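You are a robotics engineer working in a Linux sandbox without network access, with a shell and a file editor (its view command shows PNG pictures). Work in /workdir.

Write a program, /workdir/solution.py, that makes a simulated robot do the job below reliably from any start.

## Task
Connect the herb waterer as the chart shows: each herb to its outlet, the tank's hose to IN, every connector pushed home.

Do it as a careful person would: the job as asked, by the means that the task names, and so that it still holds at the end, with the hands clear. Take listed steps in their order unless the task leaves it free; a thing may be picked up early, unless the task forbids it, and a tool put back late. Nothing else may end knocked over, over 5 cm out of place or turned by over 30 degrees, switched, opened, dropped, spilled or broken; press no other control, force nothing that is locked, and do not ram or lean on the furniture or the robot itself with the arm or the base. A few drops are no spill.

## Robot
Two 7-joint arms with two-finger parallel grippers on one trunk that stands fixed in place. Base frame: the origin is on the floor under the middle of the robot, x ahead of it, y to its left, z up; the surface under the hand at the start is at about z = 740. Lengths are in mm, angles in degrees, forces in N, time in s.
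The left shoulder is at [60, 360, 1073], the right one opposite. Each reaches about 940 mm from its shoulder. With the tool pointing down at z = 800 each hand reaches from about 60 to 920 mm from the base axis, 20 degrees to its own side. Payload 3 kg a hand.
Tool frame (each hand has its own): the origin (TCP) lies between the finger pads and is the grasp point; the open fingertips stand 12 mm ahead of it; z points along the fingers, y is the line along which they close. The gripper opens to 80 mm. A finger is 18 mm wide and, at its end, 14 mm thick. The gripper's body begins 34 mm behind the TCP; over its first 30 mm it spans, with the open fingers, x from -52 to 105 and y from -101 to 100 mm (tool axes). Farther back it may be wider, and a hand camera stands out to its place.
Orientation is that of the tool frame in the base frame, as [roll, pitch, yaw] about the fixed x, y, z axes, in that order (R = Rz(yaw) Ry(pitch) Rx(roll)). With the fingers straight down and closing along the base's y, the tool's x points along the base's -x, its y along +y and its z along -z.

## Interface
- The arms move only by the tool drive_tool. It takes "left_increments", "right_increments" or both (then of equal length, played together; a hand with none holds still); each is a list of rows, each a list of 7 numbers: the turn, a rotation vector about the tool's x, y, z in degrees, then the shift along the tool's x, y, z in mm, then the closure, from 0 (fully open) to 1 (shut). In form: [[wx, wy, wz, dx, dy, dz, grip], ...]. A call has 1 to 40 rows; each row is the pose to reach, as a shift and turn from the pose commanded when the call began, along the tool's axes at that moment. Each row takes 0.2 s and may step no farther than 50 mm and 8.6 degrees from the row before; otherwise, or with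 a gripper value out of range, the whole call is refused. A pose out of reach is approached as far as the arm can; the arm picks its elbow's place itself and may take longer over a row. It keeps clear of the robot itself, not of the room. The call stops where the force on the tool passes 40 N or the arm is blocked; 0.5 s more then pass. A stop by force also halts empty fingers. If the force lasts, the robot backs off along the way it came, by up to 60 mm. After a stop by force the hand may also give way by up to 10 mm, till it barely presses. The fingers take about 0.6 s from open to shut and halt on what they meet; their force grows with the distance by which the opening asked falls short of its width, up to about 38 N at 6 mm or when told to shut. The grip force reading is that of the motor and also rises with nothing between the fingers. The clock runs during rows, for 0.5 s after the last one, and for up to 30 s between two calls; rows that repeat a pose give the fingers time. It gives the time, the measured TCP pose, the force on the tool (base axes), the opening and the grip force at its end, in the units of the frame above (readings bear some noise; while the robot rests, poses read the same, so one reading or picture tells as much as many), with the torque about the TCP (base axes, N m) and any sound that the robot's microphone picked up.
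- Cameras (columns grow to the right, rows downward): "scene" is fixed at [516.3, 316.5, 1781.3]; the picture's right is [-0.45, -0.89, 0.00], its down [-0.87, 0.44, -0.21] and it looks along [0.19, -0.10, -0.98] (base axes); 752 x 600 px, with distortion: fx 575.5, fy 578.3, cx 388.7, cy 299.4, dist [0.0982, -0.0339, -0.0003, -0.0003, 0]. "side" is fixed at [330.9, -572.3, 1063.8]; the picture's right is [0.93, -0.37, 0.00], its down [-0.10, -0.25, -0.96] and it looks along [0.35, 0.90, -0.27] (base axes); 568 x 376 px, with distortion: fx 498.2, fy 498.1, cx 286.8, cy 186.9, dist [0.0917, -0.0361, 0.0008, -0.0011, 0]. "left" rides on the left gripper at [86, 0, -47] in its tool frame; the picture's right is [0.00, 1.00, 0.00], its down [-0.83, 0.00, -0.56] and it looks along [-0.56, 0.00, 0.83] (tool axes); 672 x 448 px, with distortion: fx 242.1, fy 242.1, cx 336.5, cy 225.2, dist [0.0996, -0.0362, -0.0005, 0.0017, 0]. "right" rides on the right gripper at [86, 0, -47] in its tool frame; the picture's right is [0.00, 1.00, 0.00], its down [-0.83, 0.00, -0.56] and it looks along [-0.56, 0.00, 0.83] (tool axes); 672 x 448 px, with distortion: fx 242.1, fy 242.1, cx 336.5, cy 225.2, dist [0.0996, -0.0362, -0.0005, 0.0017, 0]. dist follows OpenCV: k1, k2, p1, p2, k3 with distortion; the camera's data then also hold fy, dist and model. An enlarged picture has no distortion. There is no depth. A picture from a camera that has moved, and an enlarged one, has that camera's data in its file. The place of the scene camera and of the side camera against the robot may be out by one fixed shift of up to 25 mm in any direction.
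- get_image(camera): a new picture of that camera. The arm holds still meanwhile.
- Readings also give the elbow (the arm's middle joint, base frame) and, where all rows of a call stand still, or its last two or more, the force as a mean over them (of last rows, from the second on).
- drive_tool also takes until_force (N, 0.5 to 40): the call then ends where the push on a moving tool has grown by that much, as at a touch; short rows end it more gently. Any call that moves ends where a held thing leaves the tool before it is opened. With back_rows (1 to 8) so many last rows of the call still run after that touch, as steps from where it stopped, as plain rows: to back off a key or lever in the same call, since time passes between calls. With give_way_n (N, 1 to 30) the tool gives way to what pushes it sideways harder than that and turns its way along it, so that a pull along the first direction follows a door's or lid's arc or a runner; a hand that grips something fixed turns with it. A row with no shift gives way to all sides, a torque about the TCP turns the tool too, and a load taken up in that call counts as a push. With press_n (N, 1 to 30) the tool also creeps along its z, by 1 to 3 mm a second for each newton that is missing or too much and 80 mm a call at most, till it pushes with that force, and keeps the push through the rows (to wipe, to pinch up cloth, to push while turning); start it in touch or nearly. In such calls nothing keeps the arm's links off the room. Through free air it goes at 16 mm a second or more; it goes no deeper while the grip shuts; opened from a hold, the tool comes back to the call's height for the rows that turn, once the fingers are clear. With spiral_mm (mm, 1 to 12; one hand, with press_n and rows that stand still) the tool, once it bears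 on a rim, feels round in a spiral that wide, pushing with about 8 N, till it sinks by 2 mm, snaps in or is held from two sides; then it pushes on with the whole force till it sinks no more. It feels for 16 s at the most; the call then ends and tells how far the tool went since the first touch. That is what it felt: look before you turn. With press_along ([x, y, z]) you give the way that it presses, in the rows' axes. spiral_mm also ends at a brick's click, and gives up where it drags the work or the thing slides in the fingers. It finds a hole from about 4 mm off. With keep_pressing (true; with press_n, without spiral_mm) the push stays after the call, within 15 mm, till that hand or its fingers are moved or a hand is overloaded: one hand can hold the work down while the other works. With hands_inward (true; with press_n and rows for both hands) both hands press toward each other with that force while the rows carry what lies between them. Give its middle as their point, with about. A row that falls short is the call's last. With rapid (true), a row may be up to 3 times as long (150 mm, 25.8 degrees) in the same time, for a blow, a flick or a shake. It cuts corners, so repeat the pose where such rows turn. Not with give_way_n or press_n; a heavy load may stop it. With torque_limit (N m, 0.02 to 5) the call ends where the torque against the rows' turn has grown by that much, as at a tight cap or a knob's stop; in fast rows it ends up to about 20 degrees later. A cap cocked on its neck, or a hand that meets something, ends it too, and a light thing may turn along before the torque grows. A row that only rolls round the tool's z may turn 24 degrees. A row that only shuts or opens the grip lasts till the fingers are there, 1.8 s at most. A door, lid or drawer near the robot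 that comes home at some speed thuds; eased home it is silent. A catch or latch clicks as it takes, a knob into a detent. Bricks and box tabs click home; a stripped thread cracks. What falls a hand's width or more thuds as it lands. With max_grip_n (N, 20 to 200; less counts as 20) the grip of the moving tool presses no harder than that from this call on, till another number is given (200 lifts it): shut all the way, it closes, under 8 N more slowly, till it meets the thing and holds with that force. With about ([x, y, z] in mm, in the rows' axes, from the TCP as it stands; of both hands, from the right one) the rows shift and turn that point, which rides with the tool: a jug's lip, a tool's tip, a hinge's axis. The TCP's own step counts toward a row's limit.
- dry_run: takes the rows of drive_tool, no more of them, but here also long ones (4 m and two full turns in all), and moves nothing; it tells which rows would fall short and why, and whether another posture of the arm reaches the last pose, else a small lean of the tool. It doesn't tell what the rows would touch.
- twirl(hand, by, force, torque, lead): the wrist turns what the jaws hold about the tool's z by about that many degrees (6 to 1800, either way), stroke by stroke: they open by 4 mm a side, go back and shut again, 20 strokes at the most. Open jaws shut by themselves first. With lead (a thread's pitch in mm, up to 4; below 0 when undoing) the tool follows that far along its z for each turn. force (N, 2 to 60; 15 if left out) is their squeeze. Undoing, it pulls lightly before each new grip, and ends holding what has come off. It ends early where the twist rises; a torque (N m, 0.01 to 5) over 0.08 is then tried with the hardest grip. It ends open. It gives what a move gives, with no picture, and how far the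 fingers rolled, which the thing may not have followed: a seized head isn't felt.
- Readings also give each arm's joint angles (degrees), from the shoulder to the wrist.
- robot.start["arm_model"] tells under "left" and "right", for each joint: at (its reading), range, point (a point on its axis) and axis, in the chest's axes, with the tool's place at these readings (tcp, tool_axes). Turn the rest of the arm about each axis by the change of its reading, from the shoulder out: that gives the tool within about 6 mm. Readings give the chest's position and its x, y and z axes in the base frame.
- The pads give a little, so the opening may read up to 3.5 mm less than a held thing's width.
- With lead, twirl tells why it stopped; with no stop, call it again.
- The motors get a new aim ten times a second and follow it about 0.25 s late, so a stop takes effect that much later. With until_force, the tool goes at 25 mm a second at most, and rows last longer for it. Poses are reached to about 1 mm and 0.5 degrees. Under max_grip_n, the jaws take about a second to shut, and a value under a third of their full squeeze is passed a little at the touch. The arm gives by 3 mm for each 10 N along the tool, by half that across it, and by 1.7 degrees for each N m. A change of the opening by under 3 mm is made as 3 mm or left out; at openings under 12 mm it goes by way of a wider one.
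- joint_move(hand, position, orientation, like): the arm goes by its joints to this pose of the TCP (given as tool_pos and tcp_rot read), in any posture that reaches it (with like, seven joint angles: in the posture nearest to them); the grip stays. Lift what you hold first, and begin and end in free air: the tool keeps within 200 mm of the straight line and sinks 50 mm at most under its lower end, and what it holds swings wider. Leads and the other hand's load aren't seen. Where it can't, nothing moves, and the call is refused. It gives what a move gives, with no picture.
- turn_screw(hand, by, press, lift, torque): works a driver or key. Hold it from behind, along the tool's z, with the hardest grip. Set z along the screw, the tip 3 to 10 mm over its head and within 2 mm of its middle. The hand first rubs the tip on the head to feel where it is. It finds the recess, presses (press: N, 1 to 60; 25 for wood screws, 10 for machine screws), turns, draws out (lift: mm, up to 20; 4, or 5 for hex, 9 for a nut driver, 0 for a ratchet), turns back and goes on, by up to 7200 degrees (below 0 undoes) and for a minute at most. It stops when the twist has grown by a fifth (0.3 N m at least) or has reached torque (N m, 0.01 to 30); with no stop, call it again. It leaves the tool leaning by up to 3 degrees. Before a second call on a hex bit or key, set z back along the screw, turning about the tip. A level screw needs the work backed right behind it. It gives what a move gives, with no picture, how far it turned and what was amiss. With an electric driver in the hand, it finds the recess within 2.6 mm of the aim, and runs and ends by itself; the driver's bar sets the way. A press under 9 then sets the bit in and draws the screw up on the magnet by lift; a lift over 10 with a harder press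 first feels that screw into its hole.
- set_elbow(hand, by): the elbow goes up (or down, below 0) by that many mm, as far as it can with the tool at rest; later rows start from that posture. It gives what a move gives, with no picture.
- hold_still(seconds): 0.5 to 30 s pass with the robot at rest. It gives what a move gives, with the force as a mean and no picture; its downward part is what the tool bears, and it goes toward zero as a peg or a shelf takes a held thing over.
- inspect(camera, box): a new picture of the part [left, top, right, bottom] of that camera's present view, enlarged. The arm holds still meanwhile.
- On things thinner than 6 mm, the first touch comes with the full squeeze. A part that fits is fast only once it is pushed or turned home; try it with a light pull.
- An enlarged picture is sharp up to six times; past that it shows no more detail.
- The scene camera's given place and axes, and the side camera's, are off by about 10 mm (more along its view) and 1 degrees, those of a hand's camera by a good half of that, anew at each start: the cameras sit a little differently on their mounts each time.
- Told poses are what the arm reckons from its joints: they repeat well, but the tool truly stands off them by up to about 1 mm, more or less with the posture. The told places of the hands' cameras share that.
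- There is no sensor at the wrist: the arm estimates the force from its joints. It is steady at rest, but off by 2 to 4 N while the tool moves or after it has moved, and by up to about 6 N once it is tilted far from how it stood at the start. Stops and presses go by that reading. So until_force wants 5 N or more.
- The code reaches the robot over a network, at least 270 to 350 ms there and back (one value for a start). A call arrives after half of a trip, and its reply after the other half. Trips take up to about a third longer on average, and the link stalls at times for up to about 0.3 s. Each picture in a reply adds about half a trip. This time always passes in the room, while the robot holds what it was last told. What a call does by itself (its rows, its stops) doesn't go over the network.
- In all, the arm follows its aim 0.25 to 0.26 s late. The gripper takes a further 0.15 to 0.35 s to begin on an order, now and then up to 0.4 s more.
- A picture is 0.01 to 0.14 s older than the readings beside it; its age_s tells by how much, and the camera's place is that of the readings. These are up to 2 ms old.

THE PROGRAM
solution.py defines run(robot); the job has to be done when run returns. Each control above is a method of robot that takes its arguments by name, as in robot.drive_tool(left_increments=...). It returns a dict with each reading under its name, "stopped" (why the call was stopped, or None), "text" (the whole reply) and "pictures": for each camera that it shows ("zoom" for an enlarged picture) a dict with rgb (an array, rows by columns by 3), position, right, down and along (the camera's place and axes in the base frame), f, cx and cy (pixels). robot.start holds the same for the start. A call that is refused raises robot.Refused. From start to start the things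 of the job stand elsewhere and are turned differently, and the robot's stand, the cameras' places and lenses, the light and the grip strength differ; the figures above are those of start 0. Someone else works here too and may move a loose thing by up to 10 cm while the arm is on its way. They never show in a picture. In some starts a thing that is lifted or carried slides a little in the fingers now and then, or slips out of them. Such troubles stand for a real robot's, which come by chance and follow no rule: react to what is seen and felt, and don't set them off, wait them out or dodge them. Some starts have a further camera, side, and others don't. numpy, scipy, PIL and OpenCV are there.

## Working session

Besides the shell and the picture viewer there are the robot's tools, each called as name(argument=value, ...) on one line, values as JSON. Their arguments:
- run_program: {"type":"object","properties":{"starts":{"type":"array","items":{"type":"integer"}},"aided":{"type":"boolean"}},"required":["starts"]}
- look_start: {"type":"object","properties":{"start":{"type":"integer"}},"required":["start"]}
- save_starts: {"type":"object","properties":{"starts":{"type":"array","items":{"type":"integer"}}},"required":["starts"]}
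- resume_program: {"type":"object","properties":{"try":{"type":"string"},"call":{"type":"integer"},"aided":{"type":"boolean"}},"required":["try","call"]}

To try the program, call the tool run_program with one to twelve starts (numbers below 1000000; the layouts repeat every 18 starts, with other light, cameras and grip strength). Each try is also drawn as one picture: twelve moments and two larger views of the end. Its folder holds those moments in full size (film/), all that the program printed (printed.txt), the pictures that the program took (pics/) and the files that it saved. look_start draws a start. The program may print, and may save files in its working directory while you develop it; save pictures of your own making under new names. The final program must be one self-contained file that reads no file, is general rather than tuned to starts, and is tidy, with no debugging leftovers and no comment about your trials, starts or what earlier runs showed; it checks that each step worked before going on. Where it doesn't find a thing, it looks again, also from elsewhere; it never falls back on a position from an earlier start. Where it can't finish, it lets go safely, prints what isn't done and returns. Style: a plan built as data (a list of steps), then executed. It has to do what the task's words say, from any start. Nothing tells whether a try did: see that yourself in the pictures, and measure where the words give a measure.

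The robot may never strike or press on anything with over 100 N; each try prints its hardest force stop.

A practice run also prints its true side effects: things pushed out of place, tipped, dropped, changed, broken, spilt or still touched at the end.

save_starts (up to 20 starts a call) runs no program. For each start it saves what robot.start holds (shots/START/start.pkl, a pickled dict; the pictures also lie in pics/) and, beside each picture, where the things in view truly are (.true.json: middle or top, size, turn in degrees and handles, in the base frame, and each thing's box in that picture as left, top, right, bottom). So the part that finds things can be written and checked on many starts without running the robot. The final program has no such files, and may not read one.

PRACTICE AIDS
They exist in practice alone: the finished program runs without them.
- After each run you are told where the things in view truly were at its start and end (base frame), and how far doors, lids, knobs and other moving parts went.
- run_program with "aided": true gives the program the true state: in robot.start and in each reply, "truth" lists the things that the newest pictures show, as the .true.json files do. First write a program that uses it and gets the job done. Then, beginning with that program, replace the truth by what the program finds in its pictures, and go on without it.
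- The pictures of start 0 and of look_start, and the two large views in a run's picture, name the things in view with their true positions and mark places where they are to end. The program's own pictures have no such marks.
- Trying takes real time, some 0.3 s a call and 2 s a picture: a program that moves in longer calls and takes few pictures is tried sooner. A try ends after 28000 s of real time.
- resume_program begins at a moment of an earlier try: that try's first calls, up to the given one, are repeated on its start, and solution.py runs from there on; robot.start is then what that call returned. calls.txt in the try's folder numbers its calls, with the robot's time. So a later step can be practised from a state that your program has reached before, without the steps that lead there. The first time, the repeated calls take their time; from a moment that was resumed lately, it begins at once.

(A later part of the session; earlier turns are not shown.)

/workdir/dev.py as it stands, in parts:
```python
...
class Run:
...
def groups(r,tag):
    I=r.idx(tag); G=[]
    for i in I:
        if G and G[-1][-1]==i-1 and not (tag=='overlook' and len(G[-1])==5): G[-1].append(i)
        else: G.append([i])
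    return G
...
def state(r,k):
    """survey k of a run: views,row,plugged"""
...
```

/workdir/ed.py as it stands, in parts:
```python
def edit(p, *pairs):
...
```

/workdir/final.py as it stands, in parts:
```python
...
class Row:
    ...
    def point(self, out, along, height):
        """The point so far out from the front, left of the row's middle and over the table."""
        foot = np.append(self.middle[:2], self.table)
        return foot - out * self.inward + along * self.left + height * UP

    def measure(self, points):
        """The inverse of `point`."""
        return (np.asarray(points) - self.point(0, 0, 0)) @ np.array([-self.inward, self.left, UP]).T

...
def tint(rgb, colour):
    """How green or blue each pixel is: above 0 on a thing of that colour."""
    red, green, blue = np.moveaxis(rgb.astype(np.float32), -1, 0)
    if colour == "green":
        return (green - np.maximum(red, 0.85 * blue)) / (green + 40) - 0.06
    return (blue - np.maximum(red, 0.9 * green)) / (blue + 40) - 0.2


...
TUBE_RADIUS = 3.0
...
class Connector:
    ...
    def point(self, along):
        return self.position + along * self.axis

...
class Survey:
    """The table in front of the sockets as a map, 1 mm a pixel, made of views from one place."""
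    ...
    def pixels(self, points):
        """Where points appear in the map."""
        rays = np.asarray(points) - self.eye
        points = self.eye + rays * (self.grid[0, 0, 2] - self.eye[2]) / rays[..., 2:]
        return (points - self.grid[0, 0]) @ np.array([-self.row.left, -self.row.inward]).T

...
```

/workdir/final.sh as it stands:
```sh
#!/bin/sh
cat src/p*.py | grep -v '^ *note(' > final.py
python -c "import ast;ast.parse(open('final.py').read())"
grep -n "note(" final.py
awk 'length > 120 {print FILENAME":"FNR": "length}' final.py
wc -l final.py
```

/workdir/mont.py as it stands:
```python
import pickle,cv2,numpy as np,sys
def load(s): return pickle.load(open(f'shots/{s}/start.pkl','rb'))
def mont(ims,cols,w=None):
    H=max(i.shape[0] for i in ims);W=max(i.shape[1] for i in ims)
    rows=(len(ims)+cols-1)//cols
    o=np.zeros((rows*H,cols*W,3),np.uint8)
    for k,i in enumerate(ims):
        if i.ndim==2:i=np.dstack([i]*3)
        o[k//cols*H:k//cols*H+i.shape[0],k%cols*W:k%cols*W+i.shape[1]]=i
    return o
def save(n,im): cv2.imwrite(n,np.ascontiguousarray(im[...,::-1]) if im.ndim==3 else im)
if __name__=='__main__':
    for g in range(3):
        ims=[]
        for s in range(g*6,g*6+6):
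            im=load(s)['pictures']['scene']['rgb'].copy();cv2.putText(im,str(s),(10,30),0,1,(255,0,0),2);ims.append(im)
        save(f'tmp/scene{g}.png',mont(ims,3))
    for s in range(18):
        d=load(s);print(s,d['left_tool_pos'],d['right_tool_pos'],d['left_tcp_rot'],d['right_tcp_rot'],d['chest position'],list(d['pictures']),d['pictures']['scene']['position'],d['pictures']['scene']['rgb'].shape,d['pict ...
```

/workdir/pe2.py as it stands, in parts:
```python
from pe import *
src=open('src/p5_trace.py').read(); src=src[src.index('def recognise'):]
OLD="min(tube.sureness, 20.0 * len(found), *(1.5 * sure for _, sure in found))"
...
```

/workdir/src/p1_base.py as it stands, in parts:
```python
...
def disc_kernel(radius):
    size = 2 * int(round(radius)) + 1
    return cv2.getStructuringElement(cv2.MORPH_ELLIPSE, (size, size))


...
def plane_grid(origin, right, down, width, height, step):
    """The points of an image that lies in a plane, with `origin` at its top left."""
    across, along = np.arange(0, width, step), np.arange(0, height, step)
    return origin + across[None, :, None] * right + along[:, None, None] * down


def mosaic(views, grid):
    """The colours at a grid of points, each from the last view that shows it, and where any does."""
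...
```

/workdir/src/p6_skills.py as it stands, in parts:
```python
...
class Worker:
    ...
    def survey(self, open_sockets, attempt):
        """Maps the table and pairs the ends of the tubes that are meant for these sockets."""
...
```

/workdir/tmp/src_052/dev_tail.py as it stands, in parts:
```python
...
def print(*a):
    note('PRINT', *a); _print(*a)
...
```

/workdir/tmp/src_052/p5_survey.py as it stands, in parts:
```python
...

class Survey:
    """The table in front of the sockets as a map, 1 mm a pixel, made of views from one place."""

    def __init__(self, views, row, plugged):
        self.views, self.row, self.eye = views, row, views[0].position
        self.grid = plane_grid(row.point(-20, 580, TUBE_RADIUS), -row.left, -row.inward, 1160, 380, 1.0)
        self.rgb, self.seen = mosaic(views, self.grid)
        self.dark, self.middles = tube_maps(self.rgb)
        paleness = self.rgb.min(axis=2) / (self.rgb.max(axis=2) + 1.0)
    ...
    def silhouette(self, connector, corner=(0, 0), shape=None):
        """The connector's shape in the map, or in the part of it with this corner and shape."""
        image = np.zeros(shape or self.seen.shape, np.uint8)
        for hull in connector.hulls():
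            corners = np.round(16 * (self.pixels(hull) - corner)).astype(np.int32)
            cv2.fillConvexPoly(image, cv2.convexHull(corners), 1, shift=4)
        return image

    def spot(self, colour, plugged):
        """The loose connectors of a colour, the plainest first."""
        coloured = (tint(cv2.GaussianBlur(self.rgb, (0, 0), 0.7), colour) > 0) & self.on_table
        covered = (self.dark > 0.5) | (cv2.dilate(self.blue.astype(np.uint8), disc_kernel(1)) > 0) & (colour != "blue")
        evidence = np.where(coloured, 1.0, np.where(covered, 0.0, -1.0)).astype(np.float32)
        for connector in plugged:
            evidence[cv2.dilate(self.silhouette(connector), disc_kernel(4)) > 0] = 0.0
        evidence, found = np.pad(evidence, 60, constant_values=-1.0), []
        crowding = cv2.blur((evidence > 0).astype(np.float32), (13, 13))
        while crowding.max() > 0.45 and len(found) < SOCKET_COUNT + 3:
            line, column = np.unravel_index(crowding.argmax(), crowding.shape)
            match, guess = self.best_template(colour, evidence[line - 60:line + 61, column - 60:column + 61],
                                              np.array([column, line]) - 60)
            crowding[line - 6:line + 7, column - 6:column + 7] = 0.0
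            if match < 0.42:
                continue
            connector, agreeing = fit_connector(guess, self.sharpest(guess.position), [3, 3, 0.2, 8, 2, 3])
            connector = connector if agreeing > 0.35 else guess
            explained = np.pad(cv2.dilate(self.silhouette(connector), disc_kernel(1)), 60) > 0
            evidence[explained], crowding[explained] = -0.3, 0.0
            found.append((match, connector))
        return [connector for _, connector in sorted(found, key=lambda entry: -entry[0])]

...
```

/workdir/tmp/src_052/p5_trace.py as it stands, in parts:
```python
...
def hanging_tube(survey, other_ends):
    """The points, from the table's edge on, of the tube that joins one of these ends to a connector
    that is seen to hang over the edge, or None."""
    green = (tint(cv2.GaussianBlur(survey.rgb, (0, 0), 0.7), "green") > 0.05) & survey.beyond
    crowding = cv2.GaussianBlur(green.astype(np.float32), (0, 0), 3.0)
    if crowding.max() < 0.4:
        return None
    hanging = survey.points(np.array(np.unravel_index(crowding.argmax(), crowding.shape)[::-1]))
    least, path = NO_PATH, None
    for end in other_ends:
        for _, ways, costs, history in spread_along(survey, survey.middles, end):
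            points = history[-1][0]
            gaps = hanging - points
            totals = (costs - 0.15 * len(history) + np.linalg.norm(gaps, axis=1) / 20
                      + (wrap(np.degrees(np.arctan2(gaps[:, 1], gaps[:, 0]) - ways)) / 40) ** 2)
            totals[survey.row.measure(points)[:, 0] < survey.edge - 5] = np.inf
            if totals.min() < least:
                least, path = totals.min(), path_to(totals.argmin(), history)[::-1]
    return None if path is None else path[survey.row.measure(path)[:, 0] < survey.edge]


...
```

View /workdir/tmp/a.png

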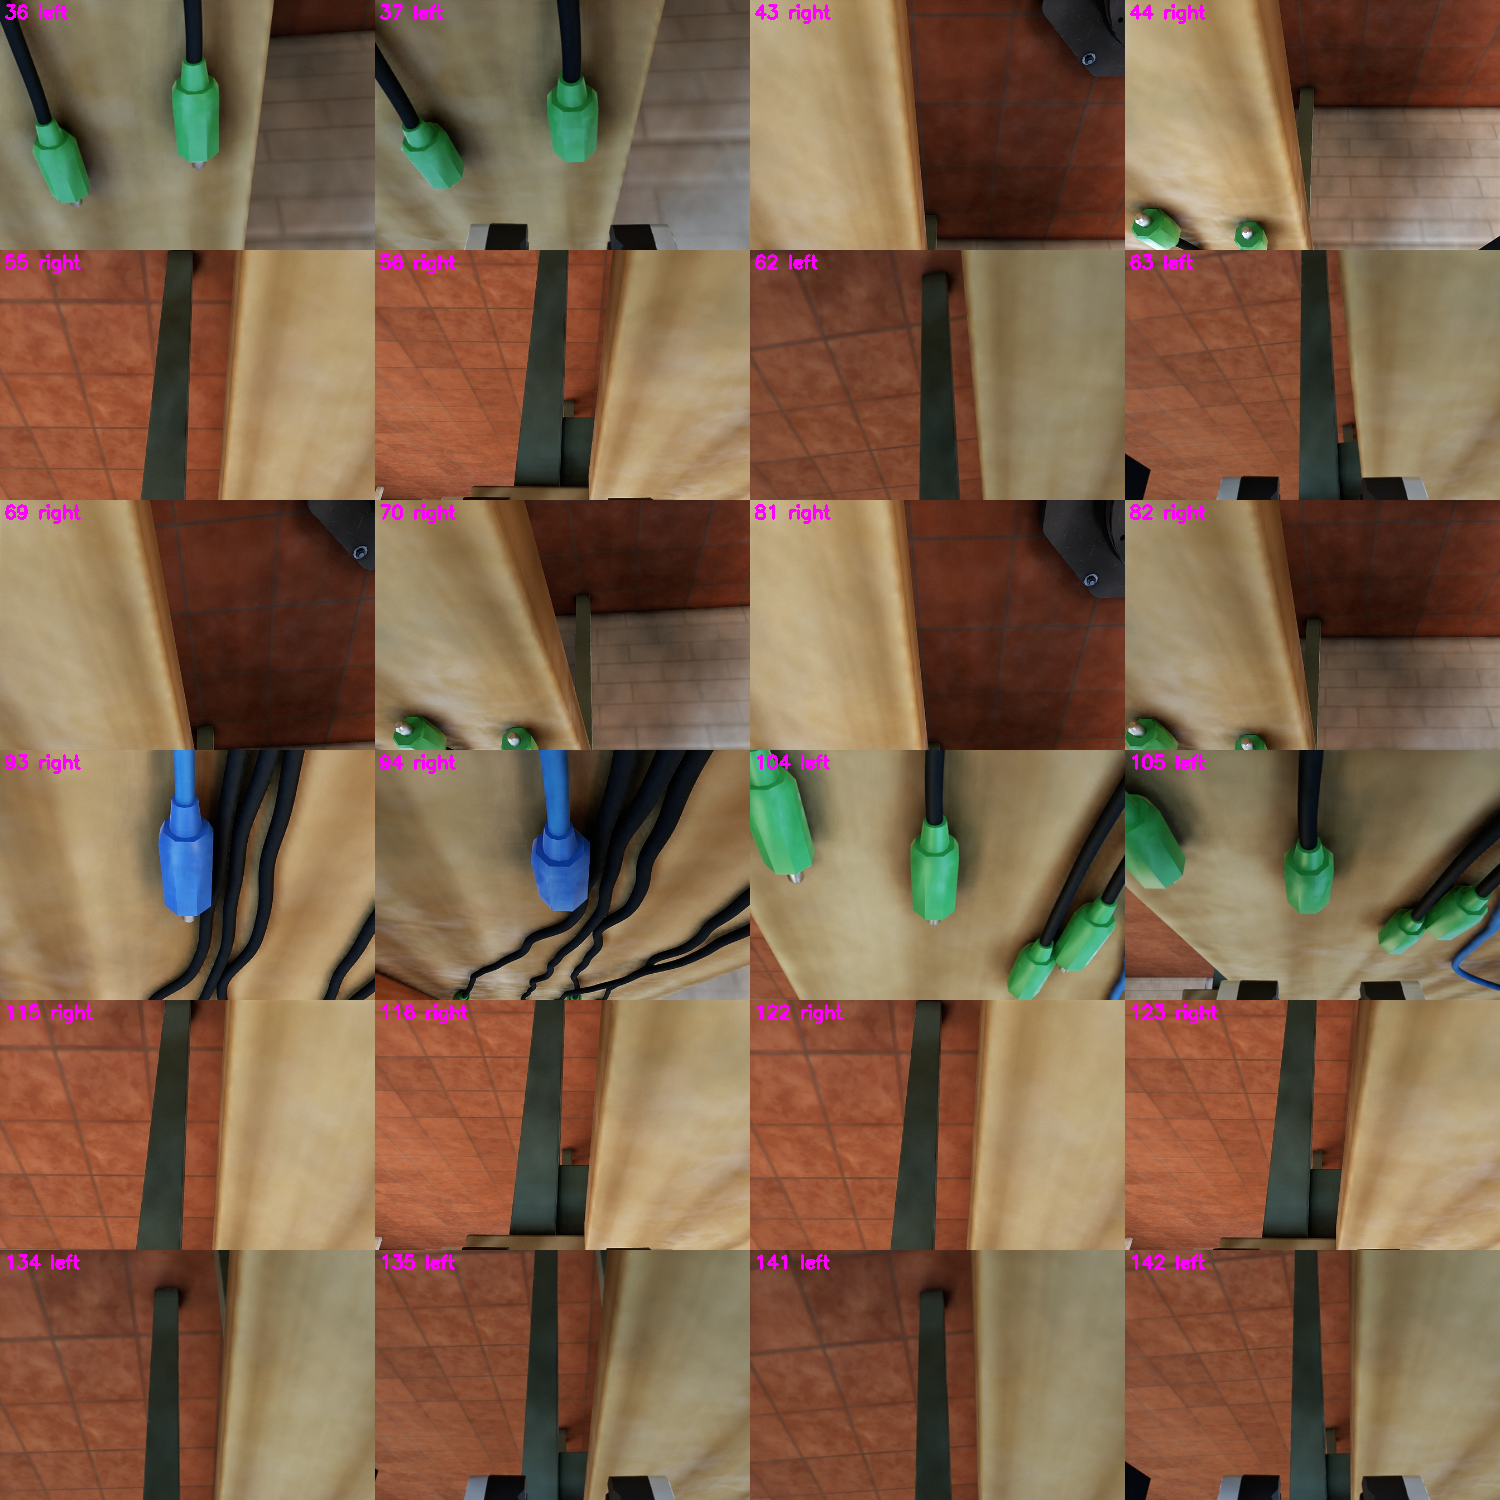

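```bash
cd /workdir && cat > t18.py <<'E'
from dev import *
for d in sorted(x for a in sys.argv[1:] for x in glob.glob('runs/'+a+'*')):
    r=Run(d); G=groups(r,'overlook'); seen=set(); line=os.path.basename(d)
    for k,g in enumerate(G):
        h=r.log[g[0]]['hand']
        if h in seen or len(g)<5: continue
        seen.add(h)
        views,row,pl=state(r,k)
        grid=plane_grid(row.point(-20,580,TUBE_RADIUS),-row.left,-row.inward,1160,380,1.0)
        rgb,sn=mosaic(views,grid); sm=cv2.GaussianBlur(rgb,(0,0),0.7); t=tint(sm,'green')
        out=row.measure(grid)[...,0]
        body=cv2.erode(t,disc_kernel(3))
        leg=np.where(sn&(out>287),body,-1); 
        S=Survey.__new__(Survey); S.row=row;S.grid=grid;S.eye=views[0].position
        T=[np.array(x['centre'],float) for x in r.log[g[0]]['truth'] if x['name']=='green connector' and x['centre'][2]<755]
        vals=[];vv=[]
        for c in T:
            p=S.pixels(c).round().astype(int)
            if 6<p[0]<1150 and 6<p[1]<370:
                vals.append(np.median(t[p[1]-4:p[1]+5,p[0]-4:p[0]+5])); vv.append(np.median(sm[p[1]-4:p[1]+5,p[0]-4:p[0]+5,1]))
        q=np.unravel_index(leg.argmax(),leg.shape)
        line+=f" | {h[0]} leg {leg.max():.2f} max {t[sn&(out>287)].max():.2f} G{sm[q][1]} con {np.min(vals):.2f}/{np.median(vals):.2f} G{np.min(vv):.0f}/{np.median(vv):.0f}" if vals else ''
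        if len(seen)==2: break
    print(line,flush=True)
E
python t18.py 053 050 048 047 046
```

```text
046_start243 | l leg -0.01 max 0.01 G59 con 0.33/0.35 G143/154 | r leg 0.01 max 0.02 G60 con 0.34/0.36 G147/160
046_start245 | l leg -0.02 max 0.00 G59 con 0.36/0.37 G147/162 | r leg -0.01 max 0.02 G56 con 0.35/0.37 G152/158
046_start247 | l leg 0.01 max 0.02 G50 con 0.33/0.35 G128/156
046_start248 | l leg 0.01 max 0.03 G69 con 0.31/0.34 G172/188 | r leg -0.02 max -0.00 G66 con 0.32/0.35 G184/196
046_start249 | l leg -0.03 max -0.02 G39 con 0.36/0.38 G143/150
046_start250 | l leg -0.08 max -0.06 G47 con 0.27/0.36 G128/166 | r leg -0.07 max -0.04 G54 con 0.34/0.35 G138/146
046_start251 | l leg 0.34 max 0.37 G161 con 0.32/0.36 G132/158 | r leg -0.10 max -0.08 G52 con 0.31/0.36 G147/156
046_start252 | l leg -0.10 max -0.07 G33 con 0.33/0.38 G126/160
047_start253 | l leg -0.00 max 0.02 G81 con 0.32/0.34 G173/188 | r leg 0.00 max 0.03 G57 con 0.33/0.33 G155/170
047_start254 | l leg -0.04 max -0.01 G44 con 0.34/0.35 G140/161 | r leg -0.01 max 0.02 G51 con 0.34/0.35 G158/172
047_start255 | l leg -0.05 max -0.03 G59 con 0.31/0.33 G138/158 | r leg -0.02 max 0.00 G60 con 0.34/0.35 G156/168
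047_start256 | l leg -0.04 max -0.02 G46 con 0.36/0.39 G151/160 | r leg -0.02 max 0.00 G45 con 0.21/0.38 G44/135
047_start257 | l leg -0.07 max -0.04 G53 con 0.38/0.40 G142/152 | r leg -0.09 max -0.07 G51 con 0.36/0.39 G136/154
047_start258 | l leg -0.10 max -0.06 G32 con 0.31/0.37 G107/132
047_start259 | l leg -0.06 max -0.04 G52 con 0.35/0.36 G159/176 | r leg -0.06 max -0.04 G64 con 0.25/0.38 G76/179
047_start260 | l leg 0.00 max 0.02 G42 con 0.35/0.36 G137/162
047_start261 | l leg 0.01 max 0.03 G70 con 0.34/0.35 G143/162 | r leg 0.03 max 0.06 G69 con 0.34/0.35 G140/160
047_start262 | l leg -0.07 max -0.05 G53 con 0.34/0.39 G168/178 | r leg -0.00 max 0.01 G43 con 0.36/0.37 G135/158
047_start263 | l leg -0.04 max -0.03 G61 con 0.36/0.38 G171/182 | r leg -0.04 max -0.02 G68 con 0.31/0.37 G149/158
047_start264 | l leg -0.08 max -0.05 G67 con 0.36/0.38 G152/169 | r leg -0.04 max -0.01 G65 con 0.34/0.38 G149/164
048_start265 | l leg -0.03 max 0.01 G51 con 0.35/0.37 G149/168
048_start266 | l leg -0.05 max -0.02 G41 con 0.34/0.40 G140/155 | r leg -0.04 max -0.01 G44 con 0.36/0.40 G122/152
048_start267 | l leg -0.00 max 0.02 G61 con 0.30/0.31 G163/190
048_start268 | l leg -0.03 max -0.02 G56 con 0.33/0.39 G129/151 | r leg -0.03 max -0.01 G51 con 0.34/0.40 G118/142
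048_start269 | l leg 0.39 max 0.40 G169 con 0.36/0.39 G136/163 | r leg -0.04 max -0.00 G62 con 0.35/0.38 G121/142
048_start270 | l leg 0.03 max 0.07 G47 con 0.33/0.34 G159/167
048_start277 | l leg -0.03 max 0.00 G58 con 0.34/0.37 G144/156 | r leg -0.05 max -0.03 G67 con 0.20/0.39 G60/174
048_start278 | l leg -0.06 max -0.01 G33 con 0.34/0.38 G129/140
048_start279 | l leg 0.02 max 0.04 G59 con 0.35/0.36 G158/170 | r leg -0.01 max 0.02 G53 con 0.35/0.37 G159/176
048_start281 | l leg -0.03 max -0.02 G64 con 0.35/0.37 G158/196 | r leg -0.01 max 0.01 G63 con 0.35/0.36 G149/174
048_start286 | l leg -0.07 max -0.03 G49 con 0.34/0.39 G140/154 | r leg -0.08 max -0.02 G45 con 0.36/0.39 G133/146
048_start287 | l leg 0.39 max 0.41 G133 con 0.38/0.39 G119/140 | r leg -0.05 max -0.01 G35 con 0.38/0.40 G127/145
050_start288 | l leg -0.04 max -0.01 G43 con 0.35/0.37 G154/167
050_start289 | l leg -0.04 max -0.02 G65 con 0.35/0.36 G170/185 | r leg -0.04 max -0.02 G64 con 0.35/0.35 G124/160
050_start290 | l leg -0.06 max -0.04 G48 con 0.35/0.41 G128/150 | r leg -0.06 max -0.04 G37 con 0.38/0.41 G121/138
050_start291 | l leg -0.06 max -0.02 G42 con 0.36/0.38 G129/138 | r leg -0.03 max -0.01 G38 con 0.34/0.34 G132/146
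050_start292 | l leg -0.05 max -0.03 G47 con 0.35/0.37 G148/158 | r leg -0.01 max 0.01 G60 con 0.35/0.36 G149/156
050_start293 | l leg -0.03 max -0.01 G55 con 0.36/0.36 G166/181 | r leg -0.03 max -0.01 G62 con 0.34/0.36 G147/160
050_start294 | l leg -0.05 max -0.03 G45 con 0.34/0.38 G145/172
050_start295 | l leg -0.05 max -0.03 G50 con 0.28/0.31 G157/185 | r leg -0.03 max -0.01 G67 con 0.27/0.32 G138/201
050_start299 | l leg -0.01 max 0.01 G47 con 0.32/0.33 G125/142 | r leg 0.00 max 0.03 G57 con 0.32/0.33 G145/159
050_start302 | l leg -0.04 max -0.02 G49 con 0.34/0.38 G131/158 | r leg -0.05 max -0.03 G62 con 0.37/0.38 G128/147
050_start304 | l leg -0.07 max -0.04 G54 con 0.31/0.37 G132/155 | r leg -0.04 max -0.02 G57 con 0.33/0.35 G127/154
050_start317 | l leg 0.04 max 0.05 G94 con 0.31/0.33 G165/196 | r leg 0.05 max 0.07 G81 con 0.28/0.31 G182/188
053_start1010 | l leg 0.05 max 0.07 G44 con 0.25/0.28 G129/160 | r leg 0.02 max 0.04 G40 con 0.28/0.32 G176/184
```

```bash
cd /workdir && grep -B1 "not as it was seen" runs/04[678]*/events.txt runs/050*/events.txt | grep close | cut -c1-140; cat > /tmp/e1.py <<'E'
from ed import edit
edit('src/p5_survey.py',
('''class Survey:''','''# Beyond the table's edge only a strong tint tells of a connector: the table's frame is greenish, too.
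STRONG_TINT = 0.14


class Survey:'''),
('''        coloured = (tint(cv2.GaussianBlur(self.rgb, (0, 0), 0.7), colour) > 0) & self.on_table
''','''        coloured = self.coloured(colour) & self.on_table
'''),
('''    def spot(self, colour, plugged):''','''    def coloured(self, colour):
        """Where the map shows a connector's colour."""
        return tint(cv2.GaussianBlur(self.rgb, (0, 0), 0.7), colour) > STRONG_TINT * self.beyond

    def spot(self, colour, plugged):'''))
edit('src/p5_trace.py',
('''    green = (tint(cv2.GaussianBlur(survey.rgb, (0, 0), 0.7), "green") > 0.05) & survey.beyond
    crowding = cv2.GaussianBlur(green.astype(np.float32), (0, 0), 3.0)
''','''    crowding = cv2.GaussianBlur((survey.coloured("green") & survey.beyond).astype(np.float32), (0, 0), 3.0)
'''))
E
PYTHONPATH=. python /tmp/e1.py; head -12 src/p5_survey.py; cat > t19.py <<'E'
# connectors found against truth, for every n-th survey
from dev import *
step=int(sys.argv[1])
for d in sorted(x for a in sys.argv[2:] for x in glob.glob('runs/'+a+'*')):
    r=Run(d); G=groups(r,'overlook'); bad=[]; n=0; tab=-1
    for k,g in list(enumerate(G))[::step]:
        if len(g)<5: continue
        views,row,pl=state(r,k); S=Survey(views,row,list(pl.values())); n+=1
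        T=np.array([x['centre'] for x in r.log[g[0]]['truth'] if x['name']=='green connector' and x['centre'][2]<770],float).reshape(-1,3)
        F=np.array([c.position for c in S.connectors if c.colour=='green']).reshape(-1,3)
        D=np.linalg.norm(T[:,None,:2]-F[:,:2],axis=2)
        for t in T[D.min(axis=1,initial=99)>8]: bad.append(('miss',k,row.measure(t).round().tolist()))
        for f in F[D.min(axis=0,initial=99)>8]: bad.append(('phantom',k,row.measure(f).round().tolist()))
        t=cv2.erode(tint(cv2.GaussianBlur(S.rgb,(0,0),0.7),'green'),disc_kernel(3))
        m=S.on_table&~S.beyond&(row.measure(S.grid)[...,0]>70)
        for c in S.connectors: m&=cv2.dilate(S.silhouette(c),disc_kernel(6))==0
        tab=max(tab,np.percentile(t[m],99.9))
    print(os.path.basename(d),n,f'table {tab:.2f}',bad,flush=True)
E
(python t19.py 1 053 050_start317 > tmp/o1.txt &  python t19.py 2 046_start251 048_start269 048_start287 047_start261 048_start270 > tmp/o2.txt; wait); cat tmp/o1.txt tmp/o2.txt
```

```text
runs/050_start317/events.txt-[159 p69 t334] close [ 293.7 -432.1    1.3] 268.53 21.02 0.21 0.59
runs/050_start317/events.txt-[302 p121 t624] close [ 297.  -425.4    6.1] 260.28 7.59 0.17 0.22
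runs/050_start317/events.txt-[486 p190 t992] close [ 297.4 -426.5    6.4] 260.80 11.76 0.24 0.27


# ------------------------------------------------------------------ survey

# Beyond the table's edge only a strong tint tells of a connector: the table's frame is greenish, too.
STRONG_TINT = 0.14


class Survey:
    """The table in front of the sockets as a map, 1 mm a pixel, made of views from one place."""

    def __init__(self, views, row, plugged):
050_start317 21 table -0.09 []
053_start1010 21 table -0.08 []
046_start251 10 table -0.14 []
047_start261 9 table -0.11 []
048_start269 10 table -0.12 []
048_start270 10 table -0.12 []
048_start287 11 table -0.13 []
```

```bash
cd /workdir && cat > t20.py <<'E'
from dev import *
for d in sorted(glob.glob('runs/0[345]*')):
    if not os.path.exists(d+'/log.pkl'): continue
    try: r=Run(d)
    except Exception: continue
    n=0
    for k,g in enumerate(groups(r,'overlook')):
        if len(g)<5 or not r.log[g[0]].get('truth') or r.log[g[0]].get('sockets') is None: continue
        H=[x['centre'] for x in r.log[g[0]]['truth'] if x['name']=='green connector' and x['centre'][2]<742]
        if not H or n>=2: continue
        n+=1
        try: views,row,pl=state(r,k)
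        except Exception as e: continue
        S=Survey(views,row,list(pl.values())); t=tint(cv2.GaussianBlur(S.rgb,(0,0),0.7),'green')
        print(os.path.basename(d),k,row.measure(np.array(H,float)).round().tolist(),[round(float(cv2.GaussianBlur(((t>th)&S.beyond).astype(np.float32),(0,0),3.0).max()),2) for th in (0.05,0.14)],flush=True)
E
timeout 550 python t20.py | head -30
```

```text
035_start111 16 [[304.0, -635.0, -722.0], [558.0, -219.0, -681.0]] [0.0, 0.0]
035_start111 17 [[304.0, -635.0, -722.0], [558.0, -219.0, -681.0]] [0.0, 0.0]
045_start243 17 [[343.0, 24.0, -126.0]] [0.97, 0.94]
045_start243 18 [[343.0, 24.0, -126.0]] [0.97, 0.92]
```

```bash
cd /workdir && sh final.sh && cp final.py solution.py && cp -r src tmp/src_054 && cp final.py keep/final_054.py && python names.py solution.py | grep -v "unused local"
```

```text
2137 final.py
unused top ['run']
unused methods []
unknown attrs []
unused attrs []
longest line 120
```

run_program(starts=[1010,317], aided=true)

```text
start 1010: the program ran to its end; ended at 1341 s after 666 calls; force stops 1, the hardest at 40 N; side effects: none; picture: runs/054_start1010/film.png
truly, at the start (base frame, mm): black tube middle [428.0, 185.0, 743.0]; green connector middle [424.0, 481.0, 748.0], turned 169.0 degrees; green connector middle [432.0, -112.0, 748.0], turned 176.0 degrees; black tube middle [477.0, 204.0, 743.0]; green connector middle [478.0, 501.0, 748.0], turned 168.0 degrees; green connector middle [476.0, -93.0, 748.0], turned 175.0 degrees; black tube middle [526.0, 146.0, 743.0]; green connector middle [513.0, 442.0, 748.0], turned 158.0 degrees; green connector middle [540.0, -151.0, 748.0], turned 160.0 degrees; black tube middle [558.0, 305.0, 743.0]; green connector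 middle [573.0, 602.0, 748.0], turned 151.0 degrees; green connector middle [546.0, 9.0, 748.0], turned 172.0 degrees; black tube middle [593.0, 166.0, 743.0]; green connector middle [637.0, 456.0, 748.0], turned 133.0 degrees; green connector middle [593.0, -130.0, 748.0], turned 171.0 degrees; blue hose middle [612.0, -94.0, 745.0]
truly, at the end (base frame, mm): black tube middle [545.0, 276.0, 758.0]; green connector middle [667.0, 444.0, 780.0], turned 17.0 degrees; green connector middle [668.0, 97.0, 780.0], turned -179.0 degrees; black tube middle [516.0, 295.0, 758.0]; green connector middle [668.0, 345.0, 780.0], turned 0.0 degrees; green connector middle [668.0, 248.0, 780.0], turned 173.0 degrees; black tube middle [518.0, 43.0, 756.0]; green connector middle [667.0, 135.0, 779.0], turned -5.0 degrees; green connector middle [668.0, -36.0, 780.0], turned -173.0 degrees; black tube middle [548.0, 345.0, 755.0]; green connector middle [668.0, 544.0, 780.0], turned 11.0 degrees; green connector middle [668.0, 172.0, 780.0], turned 122.0 degrees; black tube middle [539.0, 49.0, 755.0]; green connector middle [668.0, 211.0, 780.0], turned -60.0 degrees; green connector middle [667.0, -135.0, 780.0], turned 152.0 degrees; blue hose middle [582.0, -107.0, 753.0]
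pot 5 to outlet 2 (from the left): the connector has not stayed in its socket
pot 5 to outlet 2 (from the left): the pin does not go into the socket
All connectors are home.

start 317: the program ran to its end; ended at 1203 s after 599 calls; force stops 3, the hardest at 40 N; side effects: none; picture: runs/054_start317/film.png
truly, at the start (base frame, mm): black tube middle [564.0, 51.0, 743.0]; green connector middle [547.0, 347.0, 748.0], turned 166.0 degrees; green connector middle [582.0, -245.0, 748.0], turned 179.0 degrees; black tube middle [572.0, 176.0, 744.0]; green connector middle [573.0, 473.0, 748.0], turned 163.0 degrees; green connector middle [562.0, -120.0, 748.0], turned -96.0 degrees; black tube middle [608.0, -26.0, 744.0]; green connector middle [639.0, 269.0, 748.0], turned -66.0 degrees; green connector middle [588.0, -322.0, 748.0], turned 172.0 degrees; black tube middle [620.0, 160.0, 743.0]; green connector middle [612.0, 451.0, 748.0], turned 144.0 degrees; green connector middle [642.0, -129.0, 748.0], turned 159.0 degrees; black tube middle [695.0, 71.0, 743.0]; green connector middle [703.0, 367.0, 748.0], turned 166.0 degrees; green connector middle [686.0, -226.0, 748.0], turned 174.0 degrees; blue hose middle [699.0, -182.0, 745.0]
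truly, at the end (base frame, mm): black tube middle [618.0, -44.0, 757.0]; green connector middle [768.0, 35.0, 780.0], turned -25.0 degrees; green connector middle [768.0, -135.0, 780.0], turned -143.0 degrees; black tube middle [636.0, 173.0, 759.0]; green connector middle [767.0, 345.0, 779.0], turned -12.0 degrees; green connector middle [768.0, -3.0, 780.0], turned -123.0 degrees; black tube middle [621.0, 164.0, 757.0]; green connector middle [768.0, 246.0, 780.0], turned 53.0 degrees; green connector middle [768.0, 149.0, 780.0], turned 172.0 degrees; black tube middle [643.0, 258.0, 755.0]; green connector middle [768.0, 446.0, 780.0], turned 41.0 degrees; green connector middle [768.0, 73.0, 780.0], turned 171.0 degrees; black tube middle [637.0, -57.0, 755.0]; green connector middle [768.0, 111.0, 780.0], turned -13.0 degrees; green connector middle [768.0, -235.0, 780.0], turned -167.0 degrees; blue hose middle [684.0, -203.0, 753.0]
pot 2 to outlet 5 (from the left): the connector has slipped in the fingers
All connectors are home.
```

```bash
cd /workdir && cmp final.py solution.py && echo same; ls runs | grep -c "start10[2-4][0-9]$"
```

```text
same
0
```

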